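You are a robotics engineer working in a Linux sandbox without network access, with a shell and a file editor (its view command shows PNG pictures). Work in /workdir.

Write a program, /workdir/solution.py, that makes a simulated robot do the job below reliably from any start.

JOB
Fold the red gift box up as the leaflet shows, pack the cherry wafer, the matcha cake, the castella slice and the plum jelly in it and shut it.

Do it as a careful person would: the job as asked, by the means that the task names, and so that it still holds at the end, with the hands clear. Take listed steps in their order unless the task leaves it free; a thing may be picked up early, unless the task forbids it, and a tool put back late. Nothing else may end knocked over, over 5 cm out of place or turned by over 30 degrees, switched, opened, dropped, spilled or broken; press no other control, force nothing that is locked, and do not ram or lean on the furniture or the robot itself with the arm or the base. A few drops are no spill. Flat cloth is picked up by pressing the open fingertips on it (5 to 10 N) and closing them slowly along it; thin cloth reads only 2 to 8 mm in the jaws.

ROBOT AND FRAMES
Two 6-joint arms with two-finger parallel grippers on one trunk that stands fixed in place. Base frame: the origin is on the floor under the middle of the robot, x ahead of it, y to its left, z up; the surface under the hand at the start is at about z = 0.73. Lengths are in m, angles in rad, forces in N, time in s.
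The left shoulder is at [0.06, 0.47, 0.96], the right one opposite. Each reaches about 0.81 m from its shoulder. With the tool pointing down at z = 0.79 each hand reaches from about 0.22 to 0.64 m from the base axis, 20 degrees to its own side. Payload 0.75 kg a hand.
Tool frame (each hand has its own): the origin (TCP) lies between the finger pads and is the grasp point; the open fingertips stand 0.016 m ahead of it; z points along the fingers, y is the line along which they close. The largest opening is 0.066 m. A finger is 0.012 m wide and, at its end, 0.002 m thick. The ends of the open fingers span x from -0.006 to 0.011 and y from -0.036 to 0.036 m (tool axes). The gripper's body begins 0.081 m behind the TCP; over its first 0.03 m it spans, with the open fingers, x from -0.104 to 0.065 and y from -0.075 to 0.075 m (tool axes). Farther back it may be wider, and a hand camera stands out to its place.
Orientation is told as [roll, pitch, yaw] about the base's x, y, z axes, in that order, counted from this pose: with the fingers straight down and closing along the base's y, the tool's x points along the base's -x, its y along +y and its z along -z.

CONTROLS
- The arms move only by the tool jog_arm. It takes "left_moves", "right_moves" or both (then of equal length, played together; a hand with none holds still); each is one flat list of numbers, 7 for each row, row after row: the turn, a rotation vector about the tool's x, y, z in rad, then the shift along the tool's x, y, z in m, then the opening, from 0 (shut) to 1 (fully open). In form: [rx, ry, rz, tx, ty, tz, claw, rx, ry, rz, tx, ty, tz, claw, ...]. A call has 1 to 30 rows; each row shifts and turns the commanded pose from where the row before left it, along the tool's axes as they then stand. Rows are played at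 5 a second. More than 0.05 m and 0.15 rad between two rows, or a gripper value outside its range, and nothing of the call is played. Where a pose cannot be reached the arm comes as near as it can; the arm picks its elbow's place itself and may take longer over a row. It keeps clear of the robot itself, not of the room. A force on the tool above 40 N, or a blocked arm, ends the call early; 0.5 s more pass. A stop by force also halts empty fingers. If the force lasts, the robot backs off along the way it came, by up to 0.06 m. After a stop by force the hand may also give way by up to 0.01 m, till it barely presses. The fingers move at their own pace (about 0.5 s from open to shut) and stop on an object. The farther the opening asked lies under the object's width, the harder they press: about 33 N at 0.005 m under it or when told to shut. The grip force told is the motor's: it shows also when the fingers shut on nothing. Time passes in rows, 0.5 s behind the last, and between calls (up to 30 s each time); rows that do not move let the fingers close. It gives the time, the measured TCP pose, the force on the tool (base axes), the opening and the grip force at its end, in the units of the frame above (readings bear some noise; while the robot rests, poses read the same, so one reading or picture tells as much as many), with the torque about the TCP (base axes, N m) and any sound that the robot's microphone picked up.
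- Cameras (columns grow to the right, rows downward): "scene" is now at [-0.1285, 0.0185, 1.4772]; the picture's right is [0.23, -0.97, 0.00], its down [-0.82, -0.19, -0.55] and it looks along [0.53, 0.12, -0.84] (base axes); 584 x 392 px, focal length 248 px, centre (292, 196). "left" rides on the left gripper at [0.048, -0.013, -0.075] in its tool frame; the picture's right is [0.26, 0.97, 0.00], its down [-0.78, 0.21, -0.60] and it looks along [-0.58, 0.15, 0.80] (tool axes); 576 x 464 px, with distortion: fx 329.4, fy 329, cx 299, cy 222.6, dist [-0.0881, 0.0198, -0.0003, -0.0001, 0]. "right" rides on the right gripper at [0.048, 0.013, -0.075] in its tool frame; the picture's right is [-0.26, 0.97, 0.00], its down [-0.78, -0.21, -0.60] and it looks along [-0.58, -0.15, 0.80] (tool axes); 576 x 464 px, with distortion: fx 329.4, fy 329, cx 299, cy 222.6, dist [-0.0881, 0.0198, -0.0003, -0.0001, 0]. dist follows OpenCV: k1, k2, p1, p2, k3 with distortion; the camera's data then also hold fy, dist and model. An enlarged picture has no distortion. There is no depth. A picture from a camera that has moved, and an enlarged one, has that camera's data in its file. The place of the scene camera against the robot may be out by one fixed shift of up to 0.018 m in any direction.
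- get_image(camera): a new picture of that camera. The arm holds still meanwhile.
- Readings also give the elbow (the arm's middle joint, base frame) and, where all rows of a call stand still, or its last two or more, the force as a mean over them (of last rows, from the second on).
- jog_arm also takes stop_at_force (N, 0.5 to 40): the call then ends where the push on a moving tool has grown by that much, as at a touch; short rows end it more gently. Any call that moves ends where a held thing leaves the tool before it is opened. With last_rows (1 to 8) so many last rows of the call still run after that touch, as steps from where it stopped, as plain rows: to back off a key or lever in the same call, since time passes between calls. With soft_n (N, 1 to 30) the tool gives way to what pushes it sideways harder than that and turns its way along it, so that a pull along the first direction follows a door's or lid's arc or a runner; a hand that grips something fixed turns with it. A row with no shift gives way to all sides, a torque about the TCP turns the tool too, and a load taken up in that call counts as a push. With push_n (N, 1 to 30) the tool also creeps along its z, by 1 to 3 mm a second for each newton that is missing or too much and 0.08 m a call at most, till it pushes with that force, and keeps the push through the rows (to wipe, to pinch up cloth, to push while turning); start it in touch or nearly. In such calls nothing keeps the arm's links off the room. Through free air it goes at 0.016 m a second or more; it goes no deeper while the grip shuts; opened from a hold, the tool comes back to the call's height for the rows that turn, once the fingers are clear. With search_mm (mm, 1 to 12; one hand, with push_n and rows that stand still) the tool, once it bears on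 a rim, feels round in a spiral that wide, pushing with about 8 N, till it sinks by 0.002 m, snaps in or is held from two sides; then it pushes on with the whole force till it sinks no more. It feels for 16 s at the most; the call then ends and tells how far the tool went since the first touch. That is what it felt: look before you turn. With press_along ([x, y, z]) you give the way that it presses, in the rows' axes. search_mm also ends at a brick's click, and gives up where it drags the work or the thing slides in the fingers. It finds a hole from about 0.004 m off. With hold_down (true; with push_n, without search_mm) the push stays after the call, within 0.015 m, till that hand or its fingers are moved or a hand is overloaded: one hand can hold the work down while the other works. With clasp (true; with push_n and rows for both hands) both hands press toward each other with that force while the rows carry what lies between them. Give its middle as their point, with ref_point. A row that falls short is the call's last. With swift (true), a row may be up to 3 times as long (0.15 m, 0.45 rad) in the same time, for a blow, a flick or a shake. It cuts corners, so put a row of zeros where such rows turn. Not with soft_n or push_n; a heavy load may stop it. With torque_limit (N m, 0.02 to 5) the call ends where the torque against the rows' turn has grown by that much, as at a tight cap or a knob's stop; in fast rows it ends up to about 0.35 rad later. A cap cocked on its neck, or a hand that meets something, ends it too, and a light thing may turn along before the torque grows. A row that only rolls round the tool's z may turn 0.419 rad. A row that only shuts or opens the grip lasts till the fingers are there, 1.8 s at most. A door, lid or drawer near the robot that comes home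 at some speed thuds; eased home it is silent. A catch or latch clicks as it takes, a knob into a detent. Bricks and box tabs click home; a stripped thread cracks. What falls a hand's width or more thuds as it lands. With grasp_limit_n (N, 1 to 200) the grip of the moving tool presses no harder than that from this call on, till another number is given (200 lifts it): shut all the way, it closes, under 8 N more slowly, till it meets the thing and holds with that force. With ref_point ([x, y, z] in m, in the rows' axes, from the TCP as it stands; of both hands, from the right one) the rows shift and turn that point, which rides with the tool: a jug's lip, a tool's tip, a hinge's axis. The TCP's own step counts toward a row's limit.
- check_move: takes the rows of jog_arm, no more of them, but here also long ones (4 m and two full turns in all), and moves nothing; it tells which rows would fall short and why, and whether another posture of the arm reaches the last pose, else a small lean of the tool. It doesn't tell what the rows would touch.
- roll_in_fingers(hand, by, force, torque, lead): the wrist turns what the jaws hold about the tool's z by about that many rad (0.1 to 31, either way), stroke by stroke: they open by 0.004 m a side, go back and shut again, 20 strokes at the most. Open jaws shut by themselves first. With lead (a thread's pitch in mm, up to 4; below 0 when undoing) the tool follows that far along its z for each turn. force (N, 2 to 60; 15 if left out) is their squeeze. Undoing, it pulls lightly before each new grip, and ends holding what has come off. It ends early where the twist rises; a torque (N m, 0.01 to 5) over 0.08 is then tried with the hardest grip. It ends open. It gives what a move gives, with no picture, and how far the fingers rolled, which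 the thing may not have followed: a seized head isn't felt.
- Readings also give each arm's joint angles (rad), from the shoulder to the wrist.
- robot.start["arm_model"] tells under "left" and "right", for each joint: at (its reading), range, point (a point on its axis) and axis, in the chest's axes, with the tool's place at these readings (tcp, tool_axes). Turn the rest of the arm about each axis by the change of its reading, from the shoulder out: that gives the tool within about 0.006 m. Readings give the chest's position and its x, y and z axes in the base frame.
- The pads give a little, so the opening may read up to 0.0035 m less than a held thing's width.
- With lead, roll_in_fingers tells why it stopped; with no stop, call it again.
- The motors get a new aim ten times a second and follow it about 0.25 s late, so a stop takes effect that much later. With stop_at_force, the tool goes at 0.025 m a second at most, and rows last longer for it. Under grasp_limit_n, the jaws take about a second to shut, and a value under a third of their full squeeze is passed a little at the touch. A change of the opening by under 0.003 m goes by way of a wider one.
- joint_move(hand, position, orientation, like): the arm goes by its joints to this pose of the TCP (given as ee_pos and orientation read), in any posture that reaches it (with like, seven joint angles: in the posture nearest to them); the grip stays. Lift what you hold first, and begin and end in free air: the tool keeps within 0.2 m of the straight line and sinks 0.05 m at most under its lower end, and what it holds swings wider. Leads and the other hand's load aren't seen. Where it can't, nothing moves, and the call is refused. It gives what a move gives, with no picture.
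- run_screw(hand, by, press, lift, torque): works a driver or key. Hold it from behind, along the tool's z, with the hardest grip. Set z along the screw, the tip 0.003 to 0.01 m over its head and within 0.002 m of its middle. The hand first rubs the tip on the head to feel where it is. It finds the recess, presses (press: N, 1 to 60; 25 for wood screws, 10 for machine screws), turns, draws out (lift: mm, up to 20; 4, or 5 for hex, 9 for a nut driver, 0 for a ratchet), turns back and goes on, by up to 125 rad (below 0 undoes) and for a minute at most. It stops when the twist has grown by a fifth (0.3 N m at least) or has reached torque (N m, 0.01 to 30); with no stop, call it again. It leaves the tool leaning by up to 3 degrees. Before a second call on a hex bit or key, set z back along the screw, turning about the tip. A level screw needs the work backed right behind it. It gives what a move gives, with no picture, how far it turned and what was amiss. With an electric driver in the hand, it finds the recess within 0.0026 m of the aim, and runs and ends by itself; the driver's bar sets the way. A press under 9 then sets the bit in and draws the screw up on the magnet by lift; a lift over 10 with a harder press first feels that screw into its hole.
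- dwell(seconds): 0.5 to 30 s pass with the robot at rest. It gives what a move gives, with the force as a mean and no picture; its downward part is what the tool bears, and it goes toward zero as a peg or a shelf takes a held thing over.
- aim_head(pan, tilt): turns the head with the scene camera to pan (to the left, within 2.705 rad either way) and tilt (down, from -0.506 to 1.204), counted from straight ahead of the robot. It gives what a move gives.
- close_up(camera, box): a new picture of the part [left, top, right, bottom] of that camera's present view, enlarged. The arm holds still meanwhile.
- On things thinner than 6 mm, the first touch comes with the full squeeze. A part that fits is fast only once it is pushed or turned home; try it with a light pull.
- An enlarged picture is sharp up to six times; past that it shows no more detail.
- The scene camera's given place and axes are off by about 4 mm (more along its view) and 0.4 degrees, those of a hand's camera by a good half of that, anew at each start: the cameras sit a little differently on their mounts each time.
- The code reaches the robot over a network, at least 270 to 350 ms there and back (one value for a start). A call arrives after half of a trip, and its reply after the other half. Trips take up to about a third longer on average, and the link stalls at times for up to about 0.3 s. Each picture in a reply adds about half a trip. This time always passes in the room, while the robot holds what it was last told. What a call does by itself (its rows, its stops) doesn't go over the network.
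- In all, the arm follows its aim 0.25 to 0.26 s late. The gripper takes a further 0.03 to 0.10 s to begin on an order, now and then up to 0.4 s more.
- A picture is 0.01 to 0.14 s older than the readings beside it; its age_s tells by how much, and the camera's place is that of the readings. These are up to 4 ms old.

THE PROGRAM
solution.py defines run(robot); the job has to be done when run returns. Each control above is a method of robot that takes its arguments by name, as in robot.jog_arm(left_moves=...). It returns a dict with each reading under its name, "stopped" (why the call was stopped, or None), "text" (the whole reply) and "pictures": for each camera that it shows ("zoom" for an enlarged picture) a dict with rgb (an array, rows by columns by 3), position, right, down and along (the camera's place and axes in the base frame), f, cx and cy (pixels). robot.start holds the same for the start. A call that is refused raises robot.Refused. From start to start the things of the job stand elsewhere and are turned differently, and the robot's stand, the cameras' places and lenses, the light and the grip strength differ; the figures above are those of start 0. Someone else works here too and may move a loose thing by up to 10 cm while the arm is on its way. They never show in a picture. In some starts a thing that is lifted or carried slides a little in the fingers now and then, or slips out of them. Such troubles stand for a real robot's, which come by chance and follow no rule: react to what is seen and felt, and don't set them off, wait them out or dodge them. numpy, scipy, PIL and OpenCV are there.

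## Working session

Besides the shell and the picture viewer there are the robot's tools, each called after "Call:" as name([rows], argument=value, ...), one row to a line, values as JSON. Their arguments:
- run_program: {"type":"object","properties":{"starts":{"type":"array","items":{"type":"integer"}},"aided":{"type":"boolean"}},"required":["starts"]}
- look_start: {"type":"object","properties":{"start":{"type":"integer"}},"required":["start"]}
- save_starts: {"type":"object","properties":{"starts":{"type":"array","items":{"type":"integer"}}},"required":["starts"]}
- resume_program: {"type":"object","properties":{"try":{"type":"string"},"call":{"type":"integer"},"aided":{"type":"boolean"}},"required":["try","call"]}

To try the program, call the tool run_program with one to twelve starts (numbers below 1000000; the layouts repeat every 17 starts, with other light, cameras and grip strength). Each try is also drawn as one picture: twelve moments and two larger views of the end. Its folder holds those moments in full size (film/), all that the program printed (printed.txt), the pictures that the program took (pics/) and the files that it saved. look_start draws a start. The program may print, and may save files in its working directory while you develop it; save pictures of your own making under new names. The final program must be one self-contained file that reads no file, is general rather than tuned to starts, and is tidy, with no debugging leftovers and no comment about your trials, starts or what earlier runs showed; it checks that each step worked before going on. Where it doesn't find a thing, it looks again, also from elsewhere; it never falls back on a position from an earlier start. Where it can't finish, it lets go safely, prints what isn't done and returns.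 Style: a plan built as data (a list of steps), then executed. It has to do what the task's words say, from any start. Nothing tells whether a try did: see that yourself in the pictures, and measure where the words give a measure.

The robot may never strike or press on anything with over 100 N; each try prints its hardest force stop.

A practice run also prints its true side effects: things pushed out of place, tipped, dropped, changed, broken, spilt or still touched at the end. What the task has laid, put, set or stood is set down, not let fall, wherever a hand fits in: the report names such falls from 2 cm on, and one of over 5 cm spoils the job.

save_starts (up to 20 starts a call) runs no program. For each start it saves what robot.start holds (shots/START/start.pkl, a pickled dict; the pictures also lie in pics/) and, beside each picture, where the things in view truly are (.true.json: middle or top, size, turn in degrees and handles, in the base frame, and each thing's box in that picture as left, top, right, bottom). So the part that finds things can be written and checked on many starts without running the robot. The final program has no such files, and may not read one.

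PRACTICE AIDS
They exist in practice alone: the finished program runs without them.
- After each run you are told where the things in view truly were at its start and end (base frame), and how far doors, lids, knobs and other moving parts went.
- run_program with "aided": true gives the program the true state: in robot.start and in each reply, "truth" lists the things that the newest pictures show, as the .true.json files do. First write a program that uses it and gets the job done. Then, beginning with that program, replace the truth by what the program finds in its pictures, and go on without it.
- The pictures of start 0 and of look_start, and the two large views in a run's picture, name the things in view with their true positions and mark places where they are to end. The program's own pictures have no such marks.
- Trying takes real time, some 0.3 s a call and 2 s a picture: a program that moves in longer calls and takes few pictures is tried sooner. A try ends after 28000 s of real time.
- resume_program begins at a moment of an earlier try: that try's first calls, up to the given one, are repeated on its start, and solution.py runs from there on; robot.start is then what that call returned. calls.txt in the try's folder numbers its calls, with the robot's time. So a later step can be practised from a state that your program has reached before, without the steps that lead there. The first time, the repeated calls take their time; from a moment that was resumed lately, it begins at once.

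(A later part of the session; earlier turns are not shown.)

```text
truly, at the start (base frame, m): red gift box middle [0.443, 0.129, 0.731], turned 177.0 degrees; cherry wafer middle [0.333, 0.535, 0.743], turned -61.0 degrees; red gift box inside top [0.443, 0.128, 0.733], turned 177.0 degrees; matcha cake middle [0.47, -0.29, 0.743], turned 77.0 degrees; castella slice middle [0.423, 0.578, 0.743], turned -66.0 degrees; plum jelly middle [0.371, -0.274, 0.743], turned 86.0 degrees; red gift box right lid wing middle [0.328, -0.075, 0.731], turned to 0.0 degrees (shut 90.0, open 0.0); red gift box right back ear middle [0.323, 0.029, 0.731], turned to 0.0 degrees (shut 90.0, open 0.0); red gift box lid middle [0.433, -0.077, 0.731], turned to 0.0 degrees (shut 90.0, open 0.0); red gift box back wall middle [0.438, 0.024, 0.731], turned to -0.0 degrees (shut 90.0, open 0.0); red gift box lid flap middle [0.429, -0.173, 0.731], turned to 0.0 degrees (shut 90.0, open 0.0); red gift box right side middle [0.327, 0.135, 0.731], turned to 0.0 degrees (shut 90.0, open 0.0); red gift box inner wall middle [0.45, 0.289, 0.731], turned to -0.0 degrees (shut 90.0, open 0.0); red gift box wall top middle [0.449, 0.262, 0.731], turned to -0.0 degrees (shut 90.0, open 0.0); red gift box front wall middle [0.447, 0.235, 0.731], turned to -0.0 degrees (shut 90.0, open 0.0); red gift box left lid wing middle [0.539, -0.085, 0.731], turned to 0.0 degrees (shut 90.0, open 0.0)
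truly, at the end (base frame, m): red gift box middle [0.371, 0.09, 0.731], turned -149.0 degrees; cherry wafer middle [0.321, 0.102, 0.742], turned 31.0 degrees; matcha cake middle [0.357, 0.042, 0.742], turned 32.0 degrees; castella slice middle [0.384, 0.134, 0.742], turned 32.0 degrees; black sweets tray middle [0.378, 0.557, 0.737], turned -64.0 degrees; brown sweets tray middle [0.42, -0.282, 0.737], turned 81.0 degrees; red gift box wall top middle [0.33, 0.157, 0.779], turned to 90.8 degrees (shut 90.0, open 0.0); red gift box front wall middle [0.328, 0.16, 0.756], turned to 89.4 degrees (shut 90.0, open 0.0); red gift box inner wall middle [0.332, 0.154, 0.756], turned to 88.4 degrees (shut 90.0, open 0.0); red gift box lid flap middle [0.334, 0.15, 0.754], turned to 84.8 degrees (shut 90.0, open 0.0); red gift box left side middle [0.448, 0.138, 0.756], turned to 90.6 degrees (shut 90.0, open 0.0); red gift box lid middle [0.374, 0.084, 0.776], turned to 94.8 degrees (shut 90.0, open 0.0); red gift box right side middle [0.292, 0.042, 0.756], turned to 89.7 degrees (shut 90.0, open 0.0); red gift box right lid wing middle [0.299, 0.041, 0.758], turned to 90.1 degrees (shut 90.0, open 0.0)
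truly, parts that move: red gift box right lid wing turns from 90 (shut) to 0 (open) degrees: 0 at the start, 0 to 164.7 on the way, 90.1 at the end; red gift box right back ear turns from 90 (shut) to 0 (open) degrees: 0 at the start, -53.9 to 157.4 on the way, 89.4 at the end; red gift box lid turns from 90 (shut) to 0 (open) degrees: 0 at the start, -2 to 94.8 on the way, 94.8 at the end; red gift box back wall turns from 90 (shut) to 0 (open) degrees: -0 at the start, -4.1 to 90.7 on the way, 87.5 at the end; red gift box lid flap turns from 90 (shut) to 0 (open) degrees: 0 at the start, 0 to 96.5 on the way, 84.8 at the end; red gift box right side turns from 90 (shut) to 0 (open) degrees: 0 at the start, -0.1 to 154.2 on the way, 89.7 at the end; red gift box inner wall turns from 90 (shut) to 0 (open) degrees: -0 at the start, -0 to 102.2 on the way, 88.4 at the end; red gift box wall top turns from 90 (shut) to 0 (open) degrees: -0 at the start, -1.2 to 97.2 on the way, 90.8 at the end
Could not yet loosen the near side: the pictures don't show it done.
The box is folded, packed and shut.

start 128: the program ran to its end; ended at 1574 s after 592 calls; force stops 0; side effects: none; picture: runs/086_start128/film.png
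truly, at the start (base frame, m): red gift box middle [0.469, -0.018, 0.731], turned -158.0 degrees; cherry wafer middle [0.405, 0.279, 0.743], turned -22.0 degrees; red gift box inside top [0.47, -0.019, 0.733], turned -158.0 degrees; matcha cake middle [0.345, -0.562, 0.743], turned -15.0 degrees; castella slice middle [0.447, 0.37, 0.743], turned -27.0 degrees; plum jelly middle [0.364, -0.464, 0.743], turned -6.0 degrees; red gift box right back ear middle [0.4, -0.158, 0.731], turned to 0.0 degrees (shut 90.0, open 0.0); red gift box right lid wing middle [0.448, -0.251, 0.731], turned to 0.0 degrees (shut 90.0, open 0.0); red gift box right side middle [0.361, -0.06, 0.731], turned to 0.0 degrees (shut 90.0, open 0.0); red gift box back wall middle [0.508, -0.116, 0.731], turned to -0.0 degrees (shut 90.0, open 0.0); red gift box lid middle [0.545, -0.21, 0.731], turned to 0.0 degrees (shut 90.0, open 0.0); red gift box right front ear middle [0.322, 0.04, 0.731], turned to -0.0 degrees (shut 90.0, open 0.0); red gift box lid flap middle [0.58, -0.299, 0.731], turned to 0.0 degrees (shut 90.0, open 0.0); red gift box left back ear middle [0.615, -0.073, 0.731], turned to 0.0 degrees (shut 90.0, open 0.0); red gift box wall top middle [0.42, 0.106, 0.731], turned to -0.0 degrees (shut 90.0, open 0.0); red gift box inner wall middle [0.41, 0.131, 0.731], turned to -0.0 degrees (shut 90.0, open 0.0)
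truly, at the end (base frame, m): red gift box middle [0.432, -0.008, 0.731], turned -168.0 degrees; cherry wafer middle [0.385, 0.024, 0.742], turned 12.0 degrees; matcha cake middle [0.404, -0.048, 0.742], turned 12.0 degrees; castella slice middle [0.459, 0.031, 0.742], turned 13.0 degrees; brown sweets tray middle [0.354, -0.513, 0.737], turned -11.0 degrees; black sweets tray middle [0.426, 0.324, 0.737], turned -25.0 degrees; red gift box back wall middle [0.448, -0.089, 0.756], turned to 87.5 degrees (shut 90.0, open 0.0); red gift box wall top middle [0.416, 0.069, 0.779], turned to 93.8 degrees (shut 90.0, open 0.0); red gift box front wall middle [0.415, 0.072, 0.756], turned to 89.4 degrees (shut 90.0, open 0.0); red gift box right front ear middle [0.355, 0.056, 0.756], turned to 89.6 degrees (shut 90.0, open 0.0); red gift box inner wall middle [0.416, 0.065, 0.755], turned to 85.5 degrees (shut 90.0, open 0.0)
truly, parts that move: red gift box right back ear turns from 90 (shut) to 0 (open) degrees: 0 at the start, -29.5 to 157 on the way, 89.4 at the end; red gift box right lid wing turns from 90 (shut) to 0 (open) degrees: 0 at the start, 0 to 166.4 on the way, 97 at the end; red gift box right side turns from 90 (shut) to 0 (open) degrees: 0 at the start, -0.1 to 148.5 on the way, 89.7 at the end; red gift box back wall turns from 90 (shut) to 0 (open) degrees: -0 at the start, -4 to 90.7 on the way, 87.5 at the end; red gift box lid turns from 90 (shut) to 0 (open) degrees: 0 at the start, -1.8 to 94.9 on the way, 94.9 at the end; red gift box right front ear turns from 90 (shut) to 0 (open) degrees: -0 at the start, -28.9 to 145.3 on the way, 89.6 at the end; red gift box lid flap turns from 90 (shut) to 0 (open) degrees: 0 at the start, 0 to 97.5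 on the way, 84.5 at the end; red gift box left back ear turns from 90 (shut) to 0 (open) degrees: 0 at the start, -70.8 to 156.4 on the way, 89.5 at the end
Could not yet loosen the near side: a move ended early (left hand out of reach, approached as far as the arm can).
Could not yet loosen the near side: the pictures don't show it done.
Could not yet loosen the near side: the pictures don't show it done.
The box is folded, packed and shut.

start 130: the program ran to its end; ended at 1571 s after 598 calls; force stops 0; side effects: none; picture: runs/086_start130/film.png
truly, at the start (base frame, m): red gift box middle [0.451, 0.027, 0.732], turned 175.0 degrees; cherry wafer middle [0.449, 0.45, 0.743], turned -114.0 degrees; red gift box inside top [0.451, 0.025, 0.733], turned 175.0 degrees; matcha cake middle [0.41, -0.464, 0.743], turned 18.0 degrees; castella slice middle [0.539, 0.405, 0.743], turned -119.0 degrees; plum jelly middle [0.372, -0.371, 0.743], turned 27.0 degrees; red gift box right back ear middle [0.326, -0.067, 0.731], turned to 0.0 degrees (shut 90.0, open 0.0); red gift box right lid wing middle [0.327, -0.172, 0.732], turned to 0.0 degrees (shut 90.0, open 0.0); red gift box right side middle [0.336, 0.037, 0.732], turned to -0.0 degrees (shut 90.0, open 0.0); red gift box right front ear middle [0.345, 0.144, 0.732], turned to -0.0 degrees (shut 90.0, open 0.0); red gift box back wall middle [0.441, -0.078, 0.732], turned to 0.0 degrees (shut 90.0, open 0.0); red gift box lid middle [0.432, -0.179, 0.732], turned to -0.0 degrees (shut 90.0, open 0.0); red gift box front wall middle [0.46, 0.132, 0.732], turned to -0.0 degrees (shut 90.0, open 0.0); red gift box wall top middle [0.463, 0.16, 0.731], turned to 0.0 degrees (shut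 90.0, open 0.0); red gift box lid flap middle [0.424, -0.274, 0.732], turned to 0.0 degrees (shut 90.0, open 0.0); red gift box inner wall middle [0.465, 0.186, 0.731], turned to 0.0 degrees (shut 90.0, open 0.0)
truly, at the end (base frame, m): red gift box middle [0.395, 0.012, 0.731], turned -163.0 degrees; cherry wafer middle [0.348, 0.037, 0.742], turned -73.0 degrees; matcha cake middle [0.373, -0.026, 0.742], turned 17.0 degrees; castella slice middle [0.421, 0.051, 0.742], turned -163.0 degrees; plum jelly middle [0.44, -0.006, 0.742], turned 17.0 degrees; brown sweets tray middle [0.391, -0.418, 0.737], turned 22.0 degrees; black sweets tray middle [0.494, 0.427, 0.737], turned -117.0 degrees; red gift box wall top middle [0.373, 0.088, 0.779], turned to 93.3 degrees (shut 90.0, open 0.0); red gift box front wall middle [0.372, 0.091, 0.756], turned to 89.4 degrees (shut 90.0, open 0.0); red gift box right back ear middle [0.356, -0.081, 0.756], turned to 89.4 degrees (shut 90.0, open 0.0); red gift box inner wall middle [0.374, 0.084, 0.755], turned to 85.8 degrees (shut 90.0, open 0.0); red gift box lid flap middle [0.375, 0.08, 0.753], turned to 84.7 degrees (shut 90.0, open 0.0); red gift box back wall middle [0.419, -0.067, 0.756], turned to 87.5 degrees (shut 90.0, open 0.0)
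truly, parts that move: red gift box right back ear turns from 90 (shut) to 0 (open) degrees: 0 at the start, -52.4 to 158.3 on the way, 89.4 at the end; red gift box right lid wing turns from 90 (shut) to 0 (open) degrees: 0 at the start, 0 to 163.6 on the way, 95.1 at the end; red gift box right side turns from 90 (shut) to 0 (open) degrees: -0 at the start, -0.1 to 152.9 on the way, 89.7 at the end; red gift box right front ear turns from 90 (shut) to 0 (open) degrees: -0 at the start, -52.4 to 145.7 on the way, 89.6 at the end; red gift box back wall turns from 90 (shut) to 0 (open) degrees: 0 at the start, -1.9 to 90.7 on the way, 87.5 at the end; red gift box lid turns from 90 (shut) to 0 (open) degrees: -0 at the start, -2.8 to 94.9 on the way, 94.9 at the end; red gift box front wall turns from 90 (shut) to 0 (open) degrees: -0 at the start, -1.5 to 90.5 on the way, 89.4 at the end; red gift box wall top turns from 90 (shut) to 0 (open) degrees: 0 at the start, -0.2 to 98.2 on the way, 93.3 at the end
The box is folded, packed and shut.

start 132: the program ran to its end; ended at 1644 s after 633 calls; force stops 0; side effects: none; picture: runs/086_start132/film.png
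truly, at the start (base frame, m): red gift box middle [0.396, 0.076, 0.731], turned 147.0 degrees; cherry wafer middle [0.387, 0.398, 0.743], turned -44.0 degrees; red gift box inside top [0.395, 0.074, 0.733], turned 147.0 degrees; matcha cake middle [0.35, -0.353, 0.743], turned -117.0 degrees; castella slice middle [0.46, 0.467, 0.743], turned -49.0 degrees; plum jelly middle [0.442, -0.392, 0.743], turned -108.0 degrees; red gift box lid middle [0.283, -0.097, 0.731], turned to -0.0 degrees (shut 90.0, open 0.0); red gift box left lid wing middle [0.37, -0.157, 0.731], turned to 0.0 degrees (shut 90.0, open 0.0); red gift box right side middle [0.3, 0.139, 0.731], turned to 0.0 degrees (shut 90.0, open 0.0); red gift box back wall middle [0.338, -0.013, 0.731], turned to -0.0 degrees (shut 90.0, open 0.0); red gift box right front ear middle [0.359, 0.229, 0.731], turned to -0.0 degrees (shut 90.0, open 0.0); red gift box left back ear middle [0.435, -0.076, 0.731], turned to 0.0 degrees (shut 90.0, open 0.0); red gift box lid flap middle [0.23, -0.177, 0.731], turned to 0.0 degrees (shut 90.0, open 0.0); red gift box right back ear middle [0.242, 0.051, 0.731], turned to 0.0 degrees (shut 90.0, open 0.0); red gift box front wall middle [0.454, 0.164, 0.731], turned to -0.0 degrees (shut 90.0, open 0.0); red gift box wall top middle [0.469, 0.187, 0.731], turned to -0.0 degrees (shut 90.0, open 0.0)
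truly, at the end (base frame, m): red gift box middle [0.426, 0.027, 0.731], turned -160.0 degrees; cherry wafer middle [0.381, 0.047, 0.742], turned -67.0 degrees; matcha cake middle [0.406, -0.014, 0.742], turned -163.0 degrees; castella slice middle [0.446, 0.069, 0.742], turned 18.0 degrees; plum jelly middle [0.473, 0.012, 0.742], turned -68.0 degrees; brown sweets tray middle [0.396, -0.373, 0.737], turned -113.0 degrees; black sweets tray middle [0.424, 0.433, 0.737], turned -47.0 degrees; red gift box wall top middle [0.399, 0.101, 0.779], turned to 93.2 degrees (shut 90.0, open 0.0); red gift box front wall middle [0.398, 0.104, 0.756], turned to 89.4 degrees (shut 90.0, open 0.0); red gift box inner wall middle [0.4, 0.097, 0.756], turned to 86.0 degrees (shut 90.0, open 0.0); red gift box lid flap middle [0.402, 0.093, 0.753], turned to 84.7 degrees (shut 90.0, open 0.0)
truly, parts that move: red gift box lid turns from 90 (shut) to 0 (open) degrees: -0 at the start, -1.7 to 94.9 on the way, 94.9 at the end; red gift box left lid wing turns from 90 (shut) to 0 (open) degrees: 0 at the start, 0 to 162.5 on the way, 96.1 at the end; red gift box right side turns from 90 (shut) to 0 (open) degrees: 0 at the start, -0.2 to 153.9 on the way, 89.7 at the end; red gift box back wall turns from 90 (shut) to 0 (open) degrees: -0 at the start, -4.4 to 90.6 on the way, 87.5 at the end; red gift box right front ear turns from 90 (shut) to 0 (open) degrees: -0 at the start, -56 to 145.6 on the way, 89.6 at the end; red gift box left back ear turns from 90 (shut) to 0 (open) degrees: 0 at the start, -68.5 to 156.6 on the way, 89.5 at the end; red gift box lid flap turns from 90 (shut) to 0 (open) degrees: 0 at the start, 0 to 104.4 on the way, 84.7 at the end; red gift box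 right back ear turns from 90 (shut) to 0 (open) degrees: 0 at the start, -55.9 to 157.6 on the way, 89.4 at the end
Could not yet loosen the near side: the pictures don't show it done.
The box is folded, packed and shut.

start 133: the program ran to its end; ended at 1663 s after 664 calls; force stops 0; side effects: none; picture: runs/086_start133/film.png
truly, at the start (base frame, m): red gift box middle [0.451, 0.02, 0.731], turned -15.0 degrees; cherry wafer middle [0.365, 0.398, 0.743], turned -49.0 degrees; red gift box inside top [0.452, 0.021, 0.733], turned -15.0 degrees; matcha cake middle [0.386, -0.332, 0.743], turned -157.0 degrees; castella slice middle [0.444, 0.459, 0.743], turned -54.0 degrees; plum jelly middle [0.431, -0.421, 0.743], turned -148.0 degrees; red gift box left back ear middle [0.367, 0.151, 0.731], turned to 0.0 degrees (shut 90.0, open 0.0); red gift box left lid wing middle [0.403, 0.249, 0.731], turned to 0.0 degrees (shut 90.0, open 0.0); red gift box left front ear middle [0.312, -0.055, 0.731], turned to -0.0 degrees (shut 90.0, open 0.0); red gift box wall top middle [0.417, -0.109, 0.731], turned to -0.0 degrees (shut 90.0, open 0.0); red gift box inner wall middle [0.41, -0.135, 0.731], turned to 0.0 degrees (shut 90.0, open 0.0); red gift box front wall middle [0.424, -0.083, 0.731], turned to -0.0 degrees (shut 90.0, open 0.0); red gift box back wall middle [0.478, 0.122, 0.731], turned to -0.0 degrees (shut 90.0, open 0.0); red gift box left side middle [0.34, 0.049, 0.731], turned to 0.0 degrees (shut 90.0, open 0.0); red gift box lid middle [0.504, 0.219, 0.731], turned to 0.0 degrees (shut 90.0, open 0.0); red gift box lid flap middle [0.529, 0.312, 0.731], turned to 0.0 degrees (shut 90.0, open 0.0)
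truly, at the end (base frame, m): red gift box middle [0.353, -0.022, 0.732], turned 6.0 degrees; cherry wafer middle [0.364, 0.399, 0.743], turned -50.0 degrees; red gift box inside top [0.353, -0.02, 0.733], turned 6.0 degrees; matcha cake middle [0.386, -0.332, 0.743], turned -157.0 degrees; castella slice middle [0.443, 0.459, 0.743], turned -55.0 degrees; plum jelly middle [0.431, -0.421, 0.743], turned -148.0 degrees; black sweets tray middle [0.403, 0.429, 0.737], turned -53.0 degrees; brown sweets tray middle [0.409, -0.376, 0.737], turned -153.0 degrees; red gift box lid flap middle [0.324, 0.272, 0.746], turned to 48.5 degrees (shut 90.0, open 0.0); red gift box left lid wing middle [0.248, 0.178, 0.75], turned to 97.5 degrees (shut 90.0, open 0.0); red gift box right lid wing middle [0.416, 0.195, 0.75], turned to 97.7 degrees (shut 90.0, open 0.0); red gift box lid middle [0.332, 0.183, 0.731], turned to 0.0 degrees (shut 90.0, open 0.0); red gift box wall top middle [0.361, -0.1, 0.779], turned to 93.4 degrees (shut 90.0, open 0.0); red gift box front wall middle [0.361, -0.103, 0.756], turned to 89.4 degrees (shut 90.0, open 0.0); red gift box inner wall middle [0.36, -0.096, 0.755], turned to 85.7 degrees (shut 90.0, open 0.0); red gift box back wall middle [0.342, 0.083, 0.732], turned to -0.0 degrees (shut 90.0, open 0.0)
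truly, parts that move: red gift box left back ear turns from 90 (shut) to 0 (open) degrees: 0 at the start, -51.2 to 157.2 on the way, 92.1 at the end; red gift box left lid wing turns from 90 (shut) to 0 (open) degrees: 0 at the start, 0 to 165.1 on the way, 97.5 at the end; red gift box left front ear turns from 90 (shut) to 0 (open) degrees: -0 at the start, -52.2 to 145.1 on the way, 89.6 at the end; red gift box wall top turns from 90 (shut) to 0 (open) degrees: -0 at the start, -0.2 to 98.2 on the way, 93.4 at the end; red gift box inner wall turns from 90 (shut) to 0 (open) degrees: 0 at the start, 0 to 102.3 on the way, 85.7 at the end; red gift box front wall turns from 90 (shut) to 0 (open) degrees: -0 at the start, -0.9 to 90.5 on the way, 89.4 at the end; red gift box back wall turns from 90 (shut) to 0 (open) degrees: -0 at the start, -7.9 to 20.6 on the way, -0 at the end; red gift box left side turns from 90 (shut) to 0 (open) degrees: 0 at the start, -0.2 to 153.9 on the way, 89.6 at the end
Could not yet loosen the near side: the pictures don't show it done.
Could not yet pack the cherry wafer: the cherry wafer is not where it was.
Could not yet pack the cherry wafer: the cherry wafer is not where it was.
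Could not yet pack the cherry wafer: the cherry wafer is not where it was.
Could not yet pack the cherry wafer: the cherry wafer is not where it was.
Could not yet pack the cherry wafer: the cherry wafer is not where it was.
Could not yet pack the cherry wafer: the cherry wafer is not where it was.
Could not yet pack the cherry wafer: the cherry wafer is not where it was.
Could not yet pack the cherry wafer: the cherry wafer is not where it was.
Could not yet pack the cherry wafer: the cherry wafer is not where it was.
Could not yet pack the cherry wafer: the cherry wafer is not where it was.
Stopped: the cherry wafer is not where it was. Not done: pack the cherry wafer; pack the matcha cake; pack the castella slice; pack the plum jelly; leave all sweets in their places; leave the near back ear square; leave the far back ear square; raise the back wall; shut the lid.

start 134: the program ran to its end; ended at 1801 s after 685 calls; force stops 0; side effects: none; picture: runs/086_start134/film.png
truly, at the start (base frame, m): red gift box middle [0.447, -0.081, 0.731], turned -2.0 degrees; cherry wafer middle [0.467, 0.34, 0.743], turned -72.0 degrees; red gift box inside top [0.447, -0.08, 0.733], turned -2.0 degrees; matcha cake middle [0.51, -0.421, 0.743], turned -89.0 degrees; castella slice middle [0.563, 0.366, 0.743], turned -77.0 degrees; plum jelly middle [0.61, -0.411, 0.743], turned -80.0 degrees; red gift box left front ear middle [0.328, -0.185, 0.731], turned to -0.0 degrees (shut 90.0, open 0.0); red gift box front wall middle [0.444, -0.187, 0.731], turned to -0.0 degrees (shut 90.0, open 0.0); red gift box wall top middle [0.443, -0.214, 0.731], turned to -0.0 degrees (shut 90.0, open 0.0); red gift box inner wall middle [0.442, -0.241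, 0.731], turned to 0.0 degrees (shut 90.0, open 0.0); red gift box left side middle [0.331, -0.078, 0.731], turned to 0.0 degrees (shut 90.0, open 0.0); red gift box left lid wing middle [0.348, 0.131, 0.731], turned to 0.0 degrees (shut 90.0, open 0.0); red gift box left back ear middle [0.335, 0.027, 0.731], turned to 0.0 degrees (shut 90.0, open 0.0); red gift box right front ear middle [0.559, -0.192, 0.731], turned to -0.0 degrees (shut 90.0, open 0.0); red gift box lid middle [0.453, 0.125, 0.731], turned to 0.0 degrees (shut 90.0, open 0.0); red gift box back wall middle [0.45, 0.024, 0.731], turned to -0.0 degrees (shut 90.0, open 0.0)
truly, at the end (base frame, m): red gift box middle [0.365, -0.026, 0.731], turned -5.0 degrees; cherry wafer middle [0.332, 0.014, 0.742], turned -97.0 degrees; red gift box inside top [0.365, -0.024, 0.733], turned -5.0 degrees; matcha cake middle [0.327, -0.049, 0.742], turned 173.0 degrees; castella slice middle [0.405, 0.006, 0.742], turned 175.0 degrees; plum jelly middle [0.394, -0.064, 0.742], turned -99.0 degrees; black sweets tray middle [0.515, 0.353, 0.737], turned -75.0 degrees; brown sweets tray middle [0.56, -0.416, 0.737], turned -85.0 degrees; red gift box wall top middle [0.357, -0.104, 0.78], turned to 90.0 degrees (shut 90.0, open 0.0); red gift box front wall middle [0.357, -0.108, 0.756], turned to 89.4 degrees (shut 90.0, open 0.0); red gift box inner wall middle [0.357, -0.1, 0.756], turned to 89.2 degrees (shut 90.0, open 0.0); red gift box lid flap middle [0.358, -0.096, 0.753], turned to 84.8 degrees (shut 90.0, open 0.0); red gift box right front ear middle [0.419, -0.11, 0.755], turned to 89.6 degrees (shut 90.0, open 0.0); red gift box back wall middle [0.372, 0.056, 0.756], turned to 87.6 degrees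 (shut 90.0, open 0.0); folded orange t-shirt middle [0.47, -0.461, 0.559], turned -89.0 degrees
truly, parts that move: red gift box left front ear turns from 90 (shut) to 0 (open) degrees: -0 at the start, -65.1 to 146.1 on the way, 89.6 at the end; red gift box front wall turns from 90 (shut) to 0 (open) degrees: -0 at the start, -1.9 to 90.5 on the way, 89.4 at the end; red gift box wall top turns from 90 (shut) to 0 (open) degrees: -0 at the start, -0.3 to 97.3 on the way, 90 at the end; red gift box inner wall turns from 90 (shut) to 0 (open) degrees: 0 at the start, 0 to 107.4 on the way, 89.2 at the end; red gift box left side turns from 90 (shut) to 0 (open) degrees: 0 at the start, -0.2 to 156.6 on the way, 89.9 at the end; red gift box left lid wing turns from 90 (shut) to 0 (open) degrees: 0 at the start, 0 to 165.3 on the way, 95.3 at the end; red gift box left back ear turns from 90 (shut) to 0 (open) degrees: 0 at the start, -62.3 to 158.6 on the way, 89.4 at the end; red gift box right front ear turns from 90 (shut) to 0 (open) degrees: -0 at the start, -59.1 to 147.4 on the way, 89.6 at the end
Could not yet loosen the near side: the pictures don't show it done.
Could not yet pack the matcha cake: the jaws could not take the matcha cake.
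The box is folded, packed and shut.
```

```bash
cd /workdir; cp solution.py /tmp/sol_086.py; cp -r src /tmp/src_086; ls runs/086_start133/pics | tail -75 | tr '\n' ' '; echo; tail -40 runs/086_start133/calls.txt | tr '\n' ';'; cat dev.py
```

```text
647_zoom.png 648_zoom.json 648_zoom.png 650_zoom.json 650_zoom.png 656_scene.json 656_scene.png 657_zoom.json 657_zoom.png 659_zoom.json 659_zoom.png 660_left.json 660_left.png 662_left.json 662_left.png 664_left.json 664_left.png 666_left.json 666_left.png 669_scene.json 669_scene.png 670_zoom.json 670_zoom.png 671_zoom.json 671_zoom.png 672_scene.json 672_scene.png 673_zoom.json 673_zoom.png 674_zoom.json 674_zoom.png 675_zoom.json 675_zoom.png 677_zoom.json 677_zoom.png 678_left.json 678_left.png 680_left.json 680_left.png 682_left.json 682_left.png 684_left.json 684_left.png 687_scene.json 687_scene.png 688_zoom.json 688_zoom.png 689_zoom.json 689_zoom.png 690_scene.json 690_scene.png 691_zoom.json 691_zoom.png 692_zoom.json 692_zoom.png 693_zoom.json 693_zoom.png 695_zoom.json 695_zoom.png 696_left.json 696_left.png 698_left.json 698_left.png 700_left.json 700_left.png 702_left.json 702_left.png 704_left.json 704_left.png 707_scene.json 707_scene.png 708_zoom.json 708_zoom.png 709_zoom.json 709_zoom.png 
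625 1600.6 s close_up;626 1602.7 s close_up;627 1603.5 s get_image;628 1604.0 s close_up;629 1604.7 s close_up;630 1605.4 s close_up;631 1609.8 s jog_arm;632 1610.1 s close_up;633 1610.6 s get_image;634 1613.7 s jog_arm;635 1614.0 s get_image;636 1618.1 s jog_arm;637 1618.4 s get_image;638 1622.5 s jog_arm;639 1622.8 s get_image;640 1624.4 s jog_arm;641 1628.4 s jog_arm;642 1628.7 s get_image;643 1629.2 s close_up;644 1631.4 s close_up;645 1632.2 s get_image;646 1632.7 s close_up;647 1633.5 s close_up;648 1634.2 s close_up;649 1638.5 s jog_arm;650 1638.9 s close_up;651 1639.4 s get_image;652 1642.1 s jog_arm;653 1642.4 s get_image;654 1645.2 s jog_arm;655 1645.6 s get_image;656 1649.7 s jog_arm;657 1650.0 s get_image;658 1654.2 s jog_arm;659 1654.5 s get_image;660 1656.1 s jog_arm;661 1660.0 s jog_arm;662 1660.4 s get_image;663 1660.9 s close_up;664 1662.8 s close_up;import json,numpy as np,cv2
from PIL import Image
def load(path):
    c=json.load(open(path.replace('.png','.json')))
    c={k:(np.array(v) if isinstance(v,list) else v) for k,v in c.items()}
    c['rgb']=np.array(Image.open(path).convert('RGB'))
    return c
def proj(c,X):
    d=np.asarray(X)-c['position']
    z=d@c['along'];x=d@c['right']/z;y=d@c['down']/z
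    if 'dist' in c:
        k1,k2,p1,p2,k3=c['dist'];r2=x*x+y*y;s=1+k1*r2+k2*r2*r2+k3*r2**3
        x,y=x*s+2*p1*x*y+p2*(r2+2*x*x),y*s+p1*(r2+2*y*y)+2*p2*x*y
    return np.stack([c['cx']+c['f']*x,c['cy']+c.get('fy',c['f'])*y],-1)
def rect(c,o,yaw,ur,vr,z,s=3):
    v=np.arange(vr[1],vr[0],-1/s)/1000;u=np.arange(ur[1],ur[0],-1/s)/1000
    V,U=np.meshgrid(v,u)
    X=np.stack([o[0]+U*np.cos(yaw)-V*np.sin(yaw),o[1]+U*np.sin(yaw)+V*np.cos(yaw),0*U+z],-1)
    p=(proj(c,X)-0.5).astype(np.float32)
    return cv2.remap(c['rgb'],p[...,0],p[...,1],cv2.INTER_CUBIC)
def sheet(paths,out,cols=3,scale=1.0):
    ims=[Image.open(p).convert('RGB') if isinstance(p,str) else Image.fromarray(p) for p in paths]
    ims=[i.resize((int(i.width*scale),int(i.height*scale)),Image.LANCZOS) for i in ims]
    w=max(i.width for i in ims);h=max(i.height for i in ims)
    cols=min(cols,len(ims))
    W=Image.new('RGB',(w*cols,h*((len(ims)+cols-1)//cols)))
    for j,i in enumerate(ims): W.paste(i,((j%cols)*w,(j//cols)*h))
    W.save(out)
if __name__=='__main__':
    import sys
    sheet(sys.argv[3:],'/workdir/pics/s.png',int(sys.argv[1]),float(sys.argv[2]))
```

View /workdir/runs/086_start133/film.png

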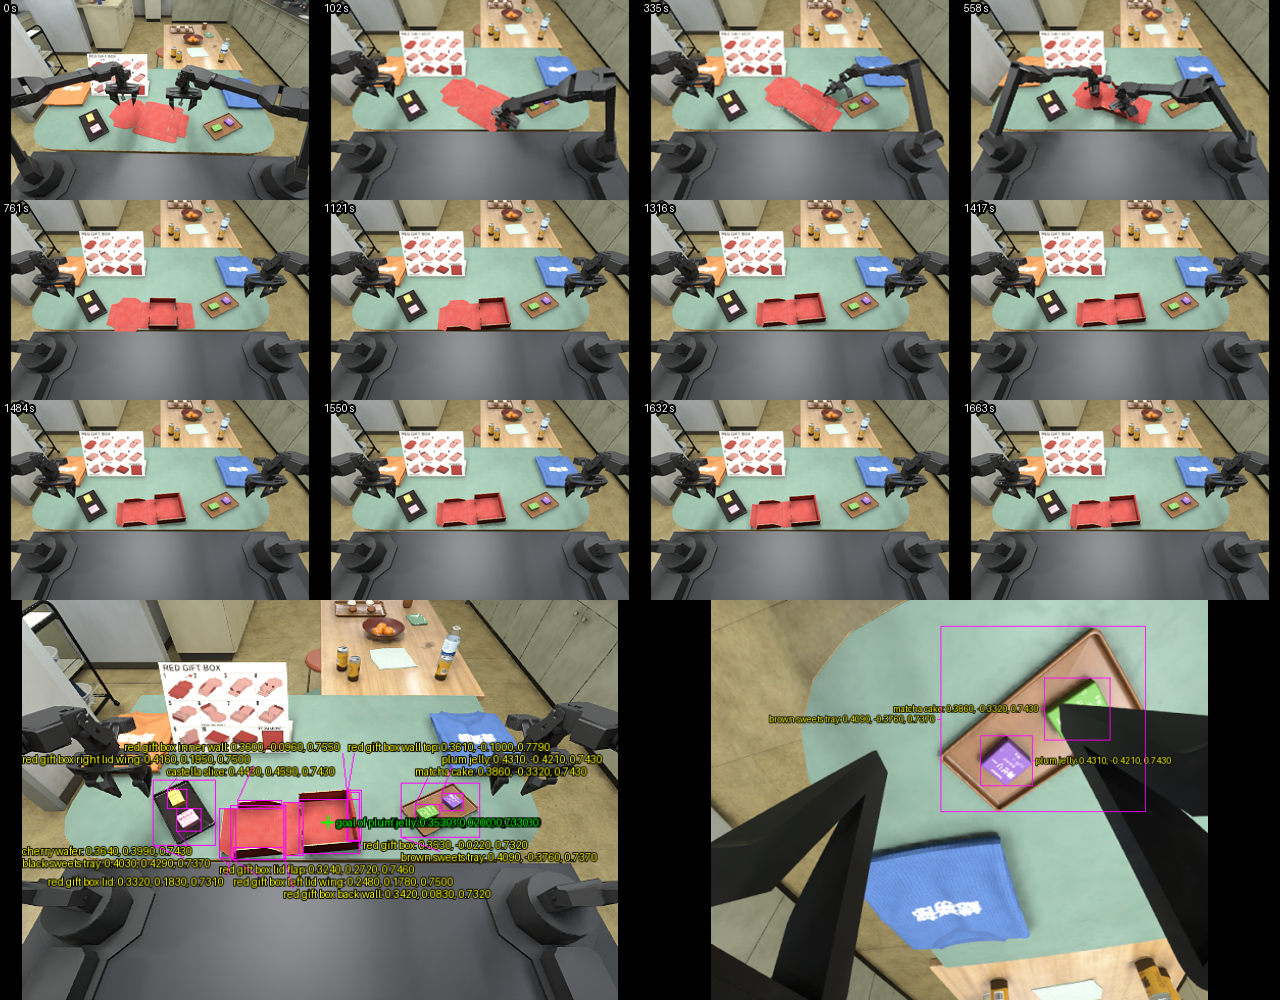

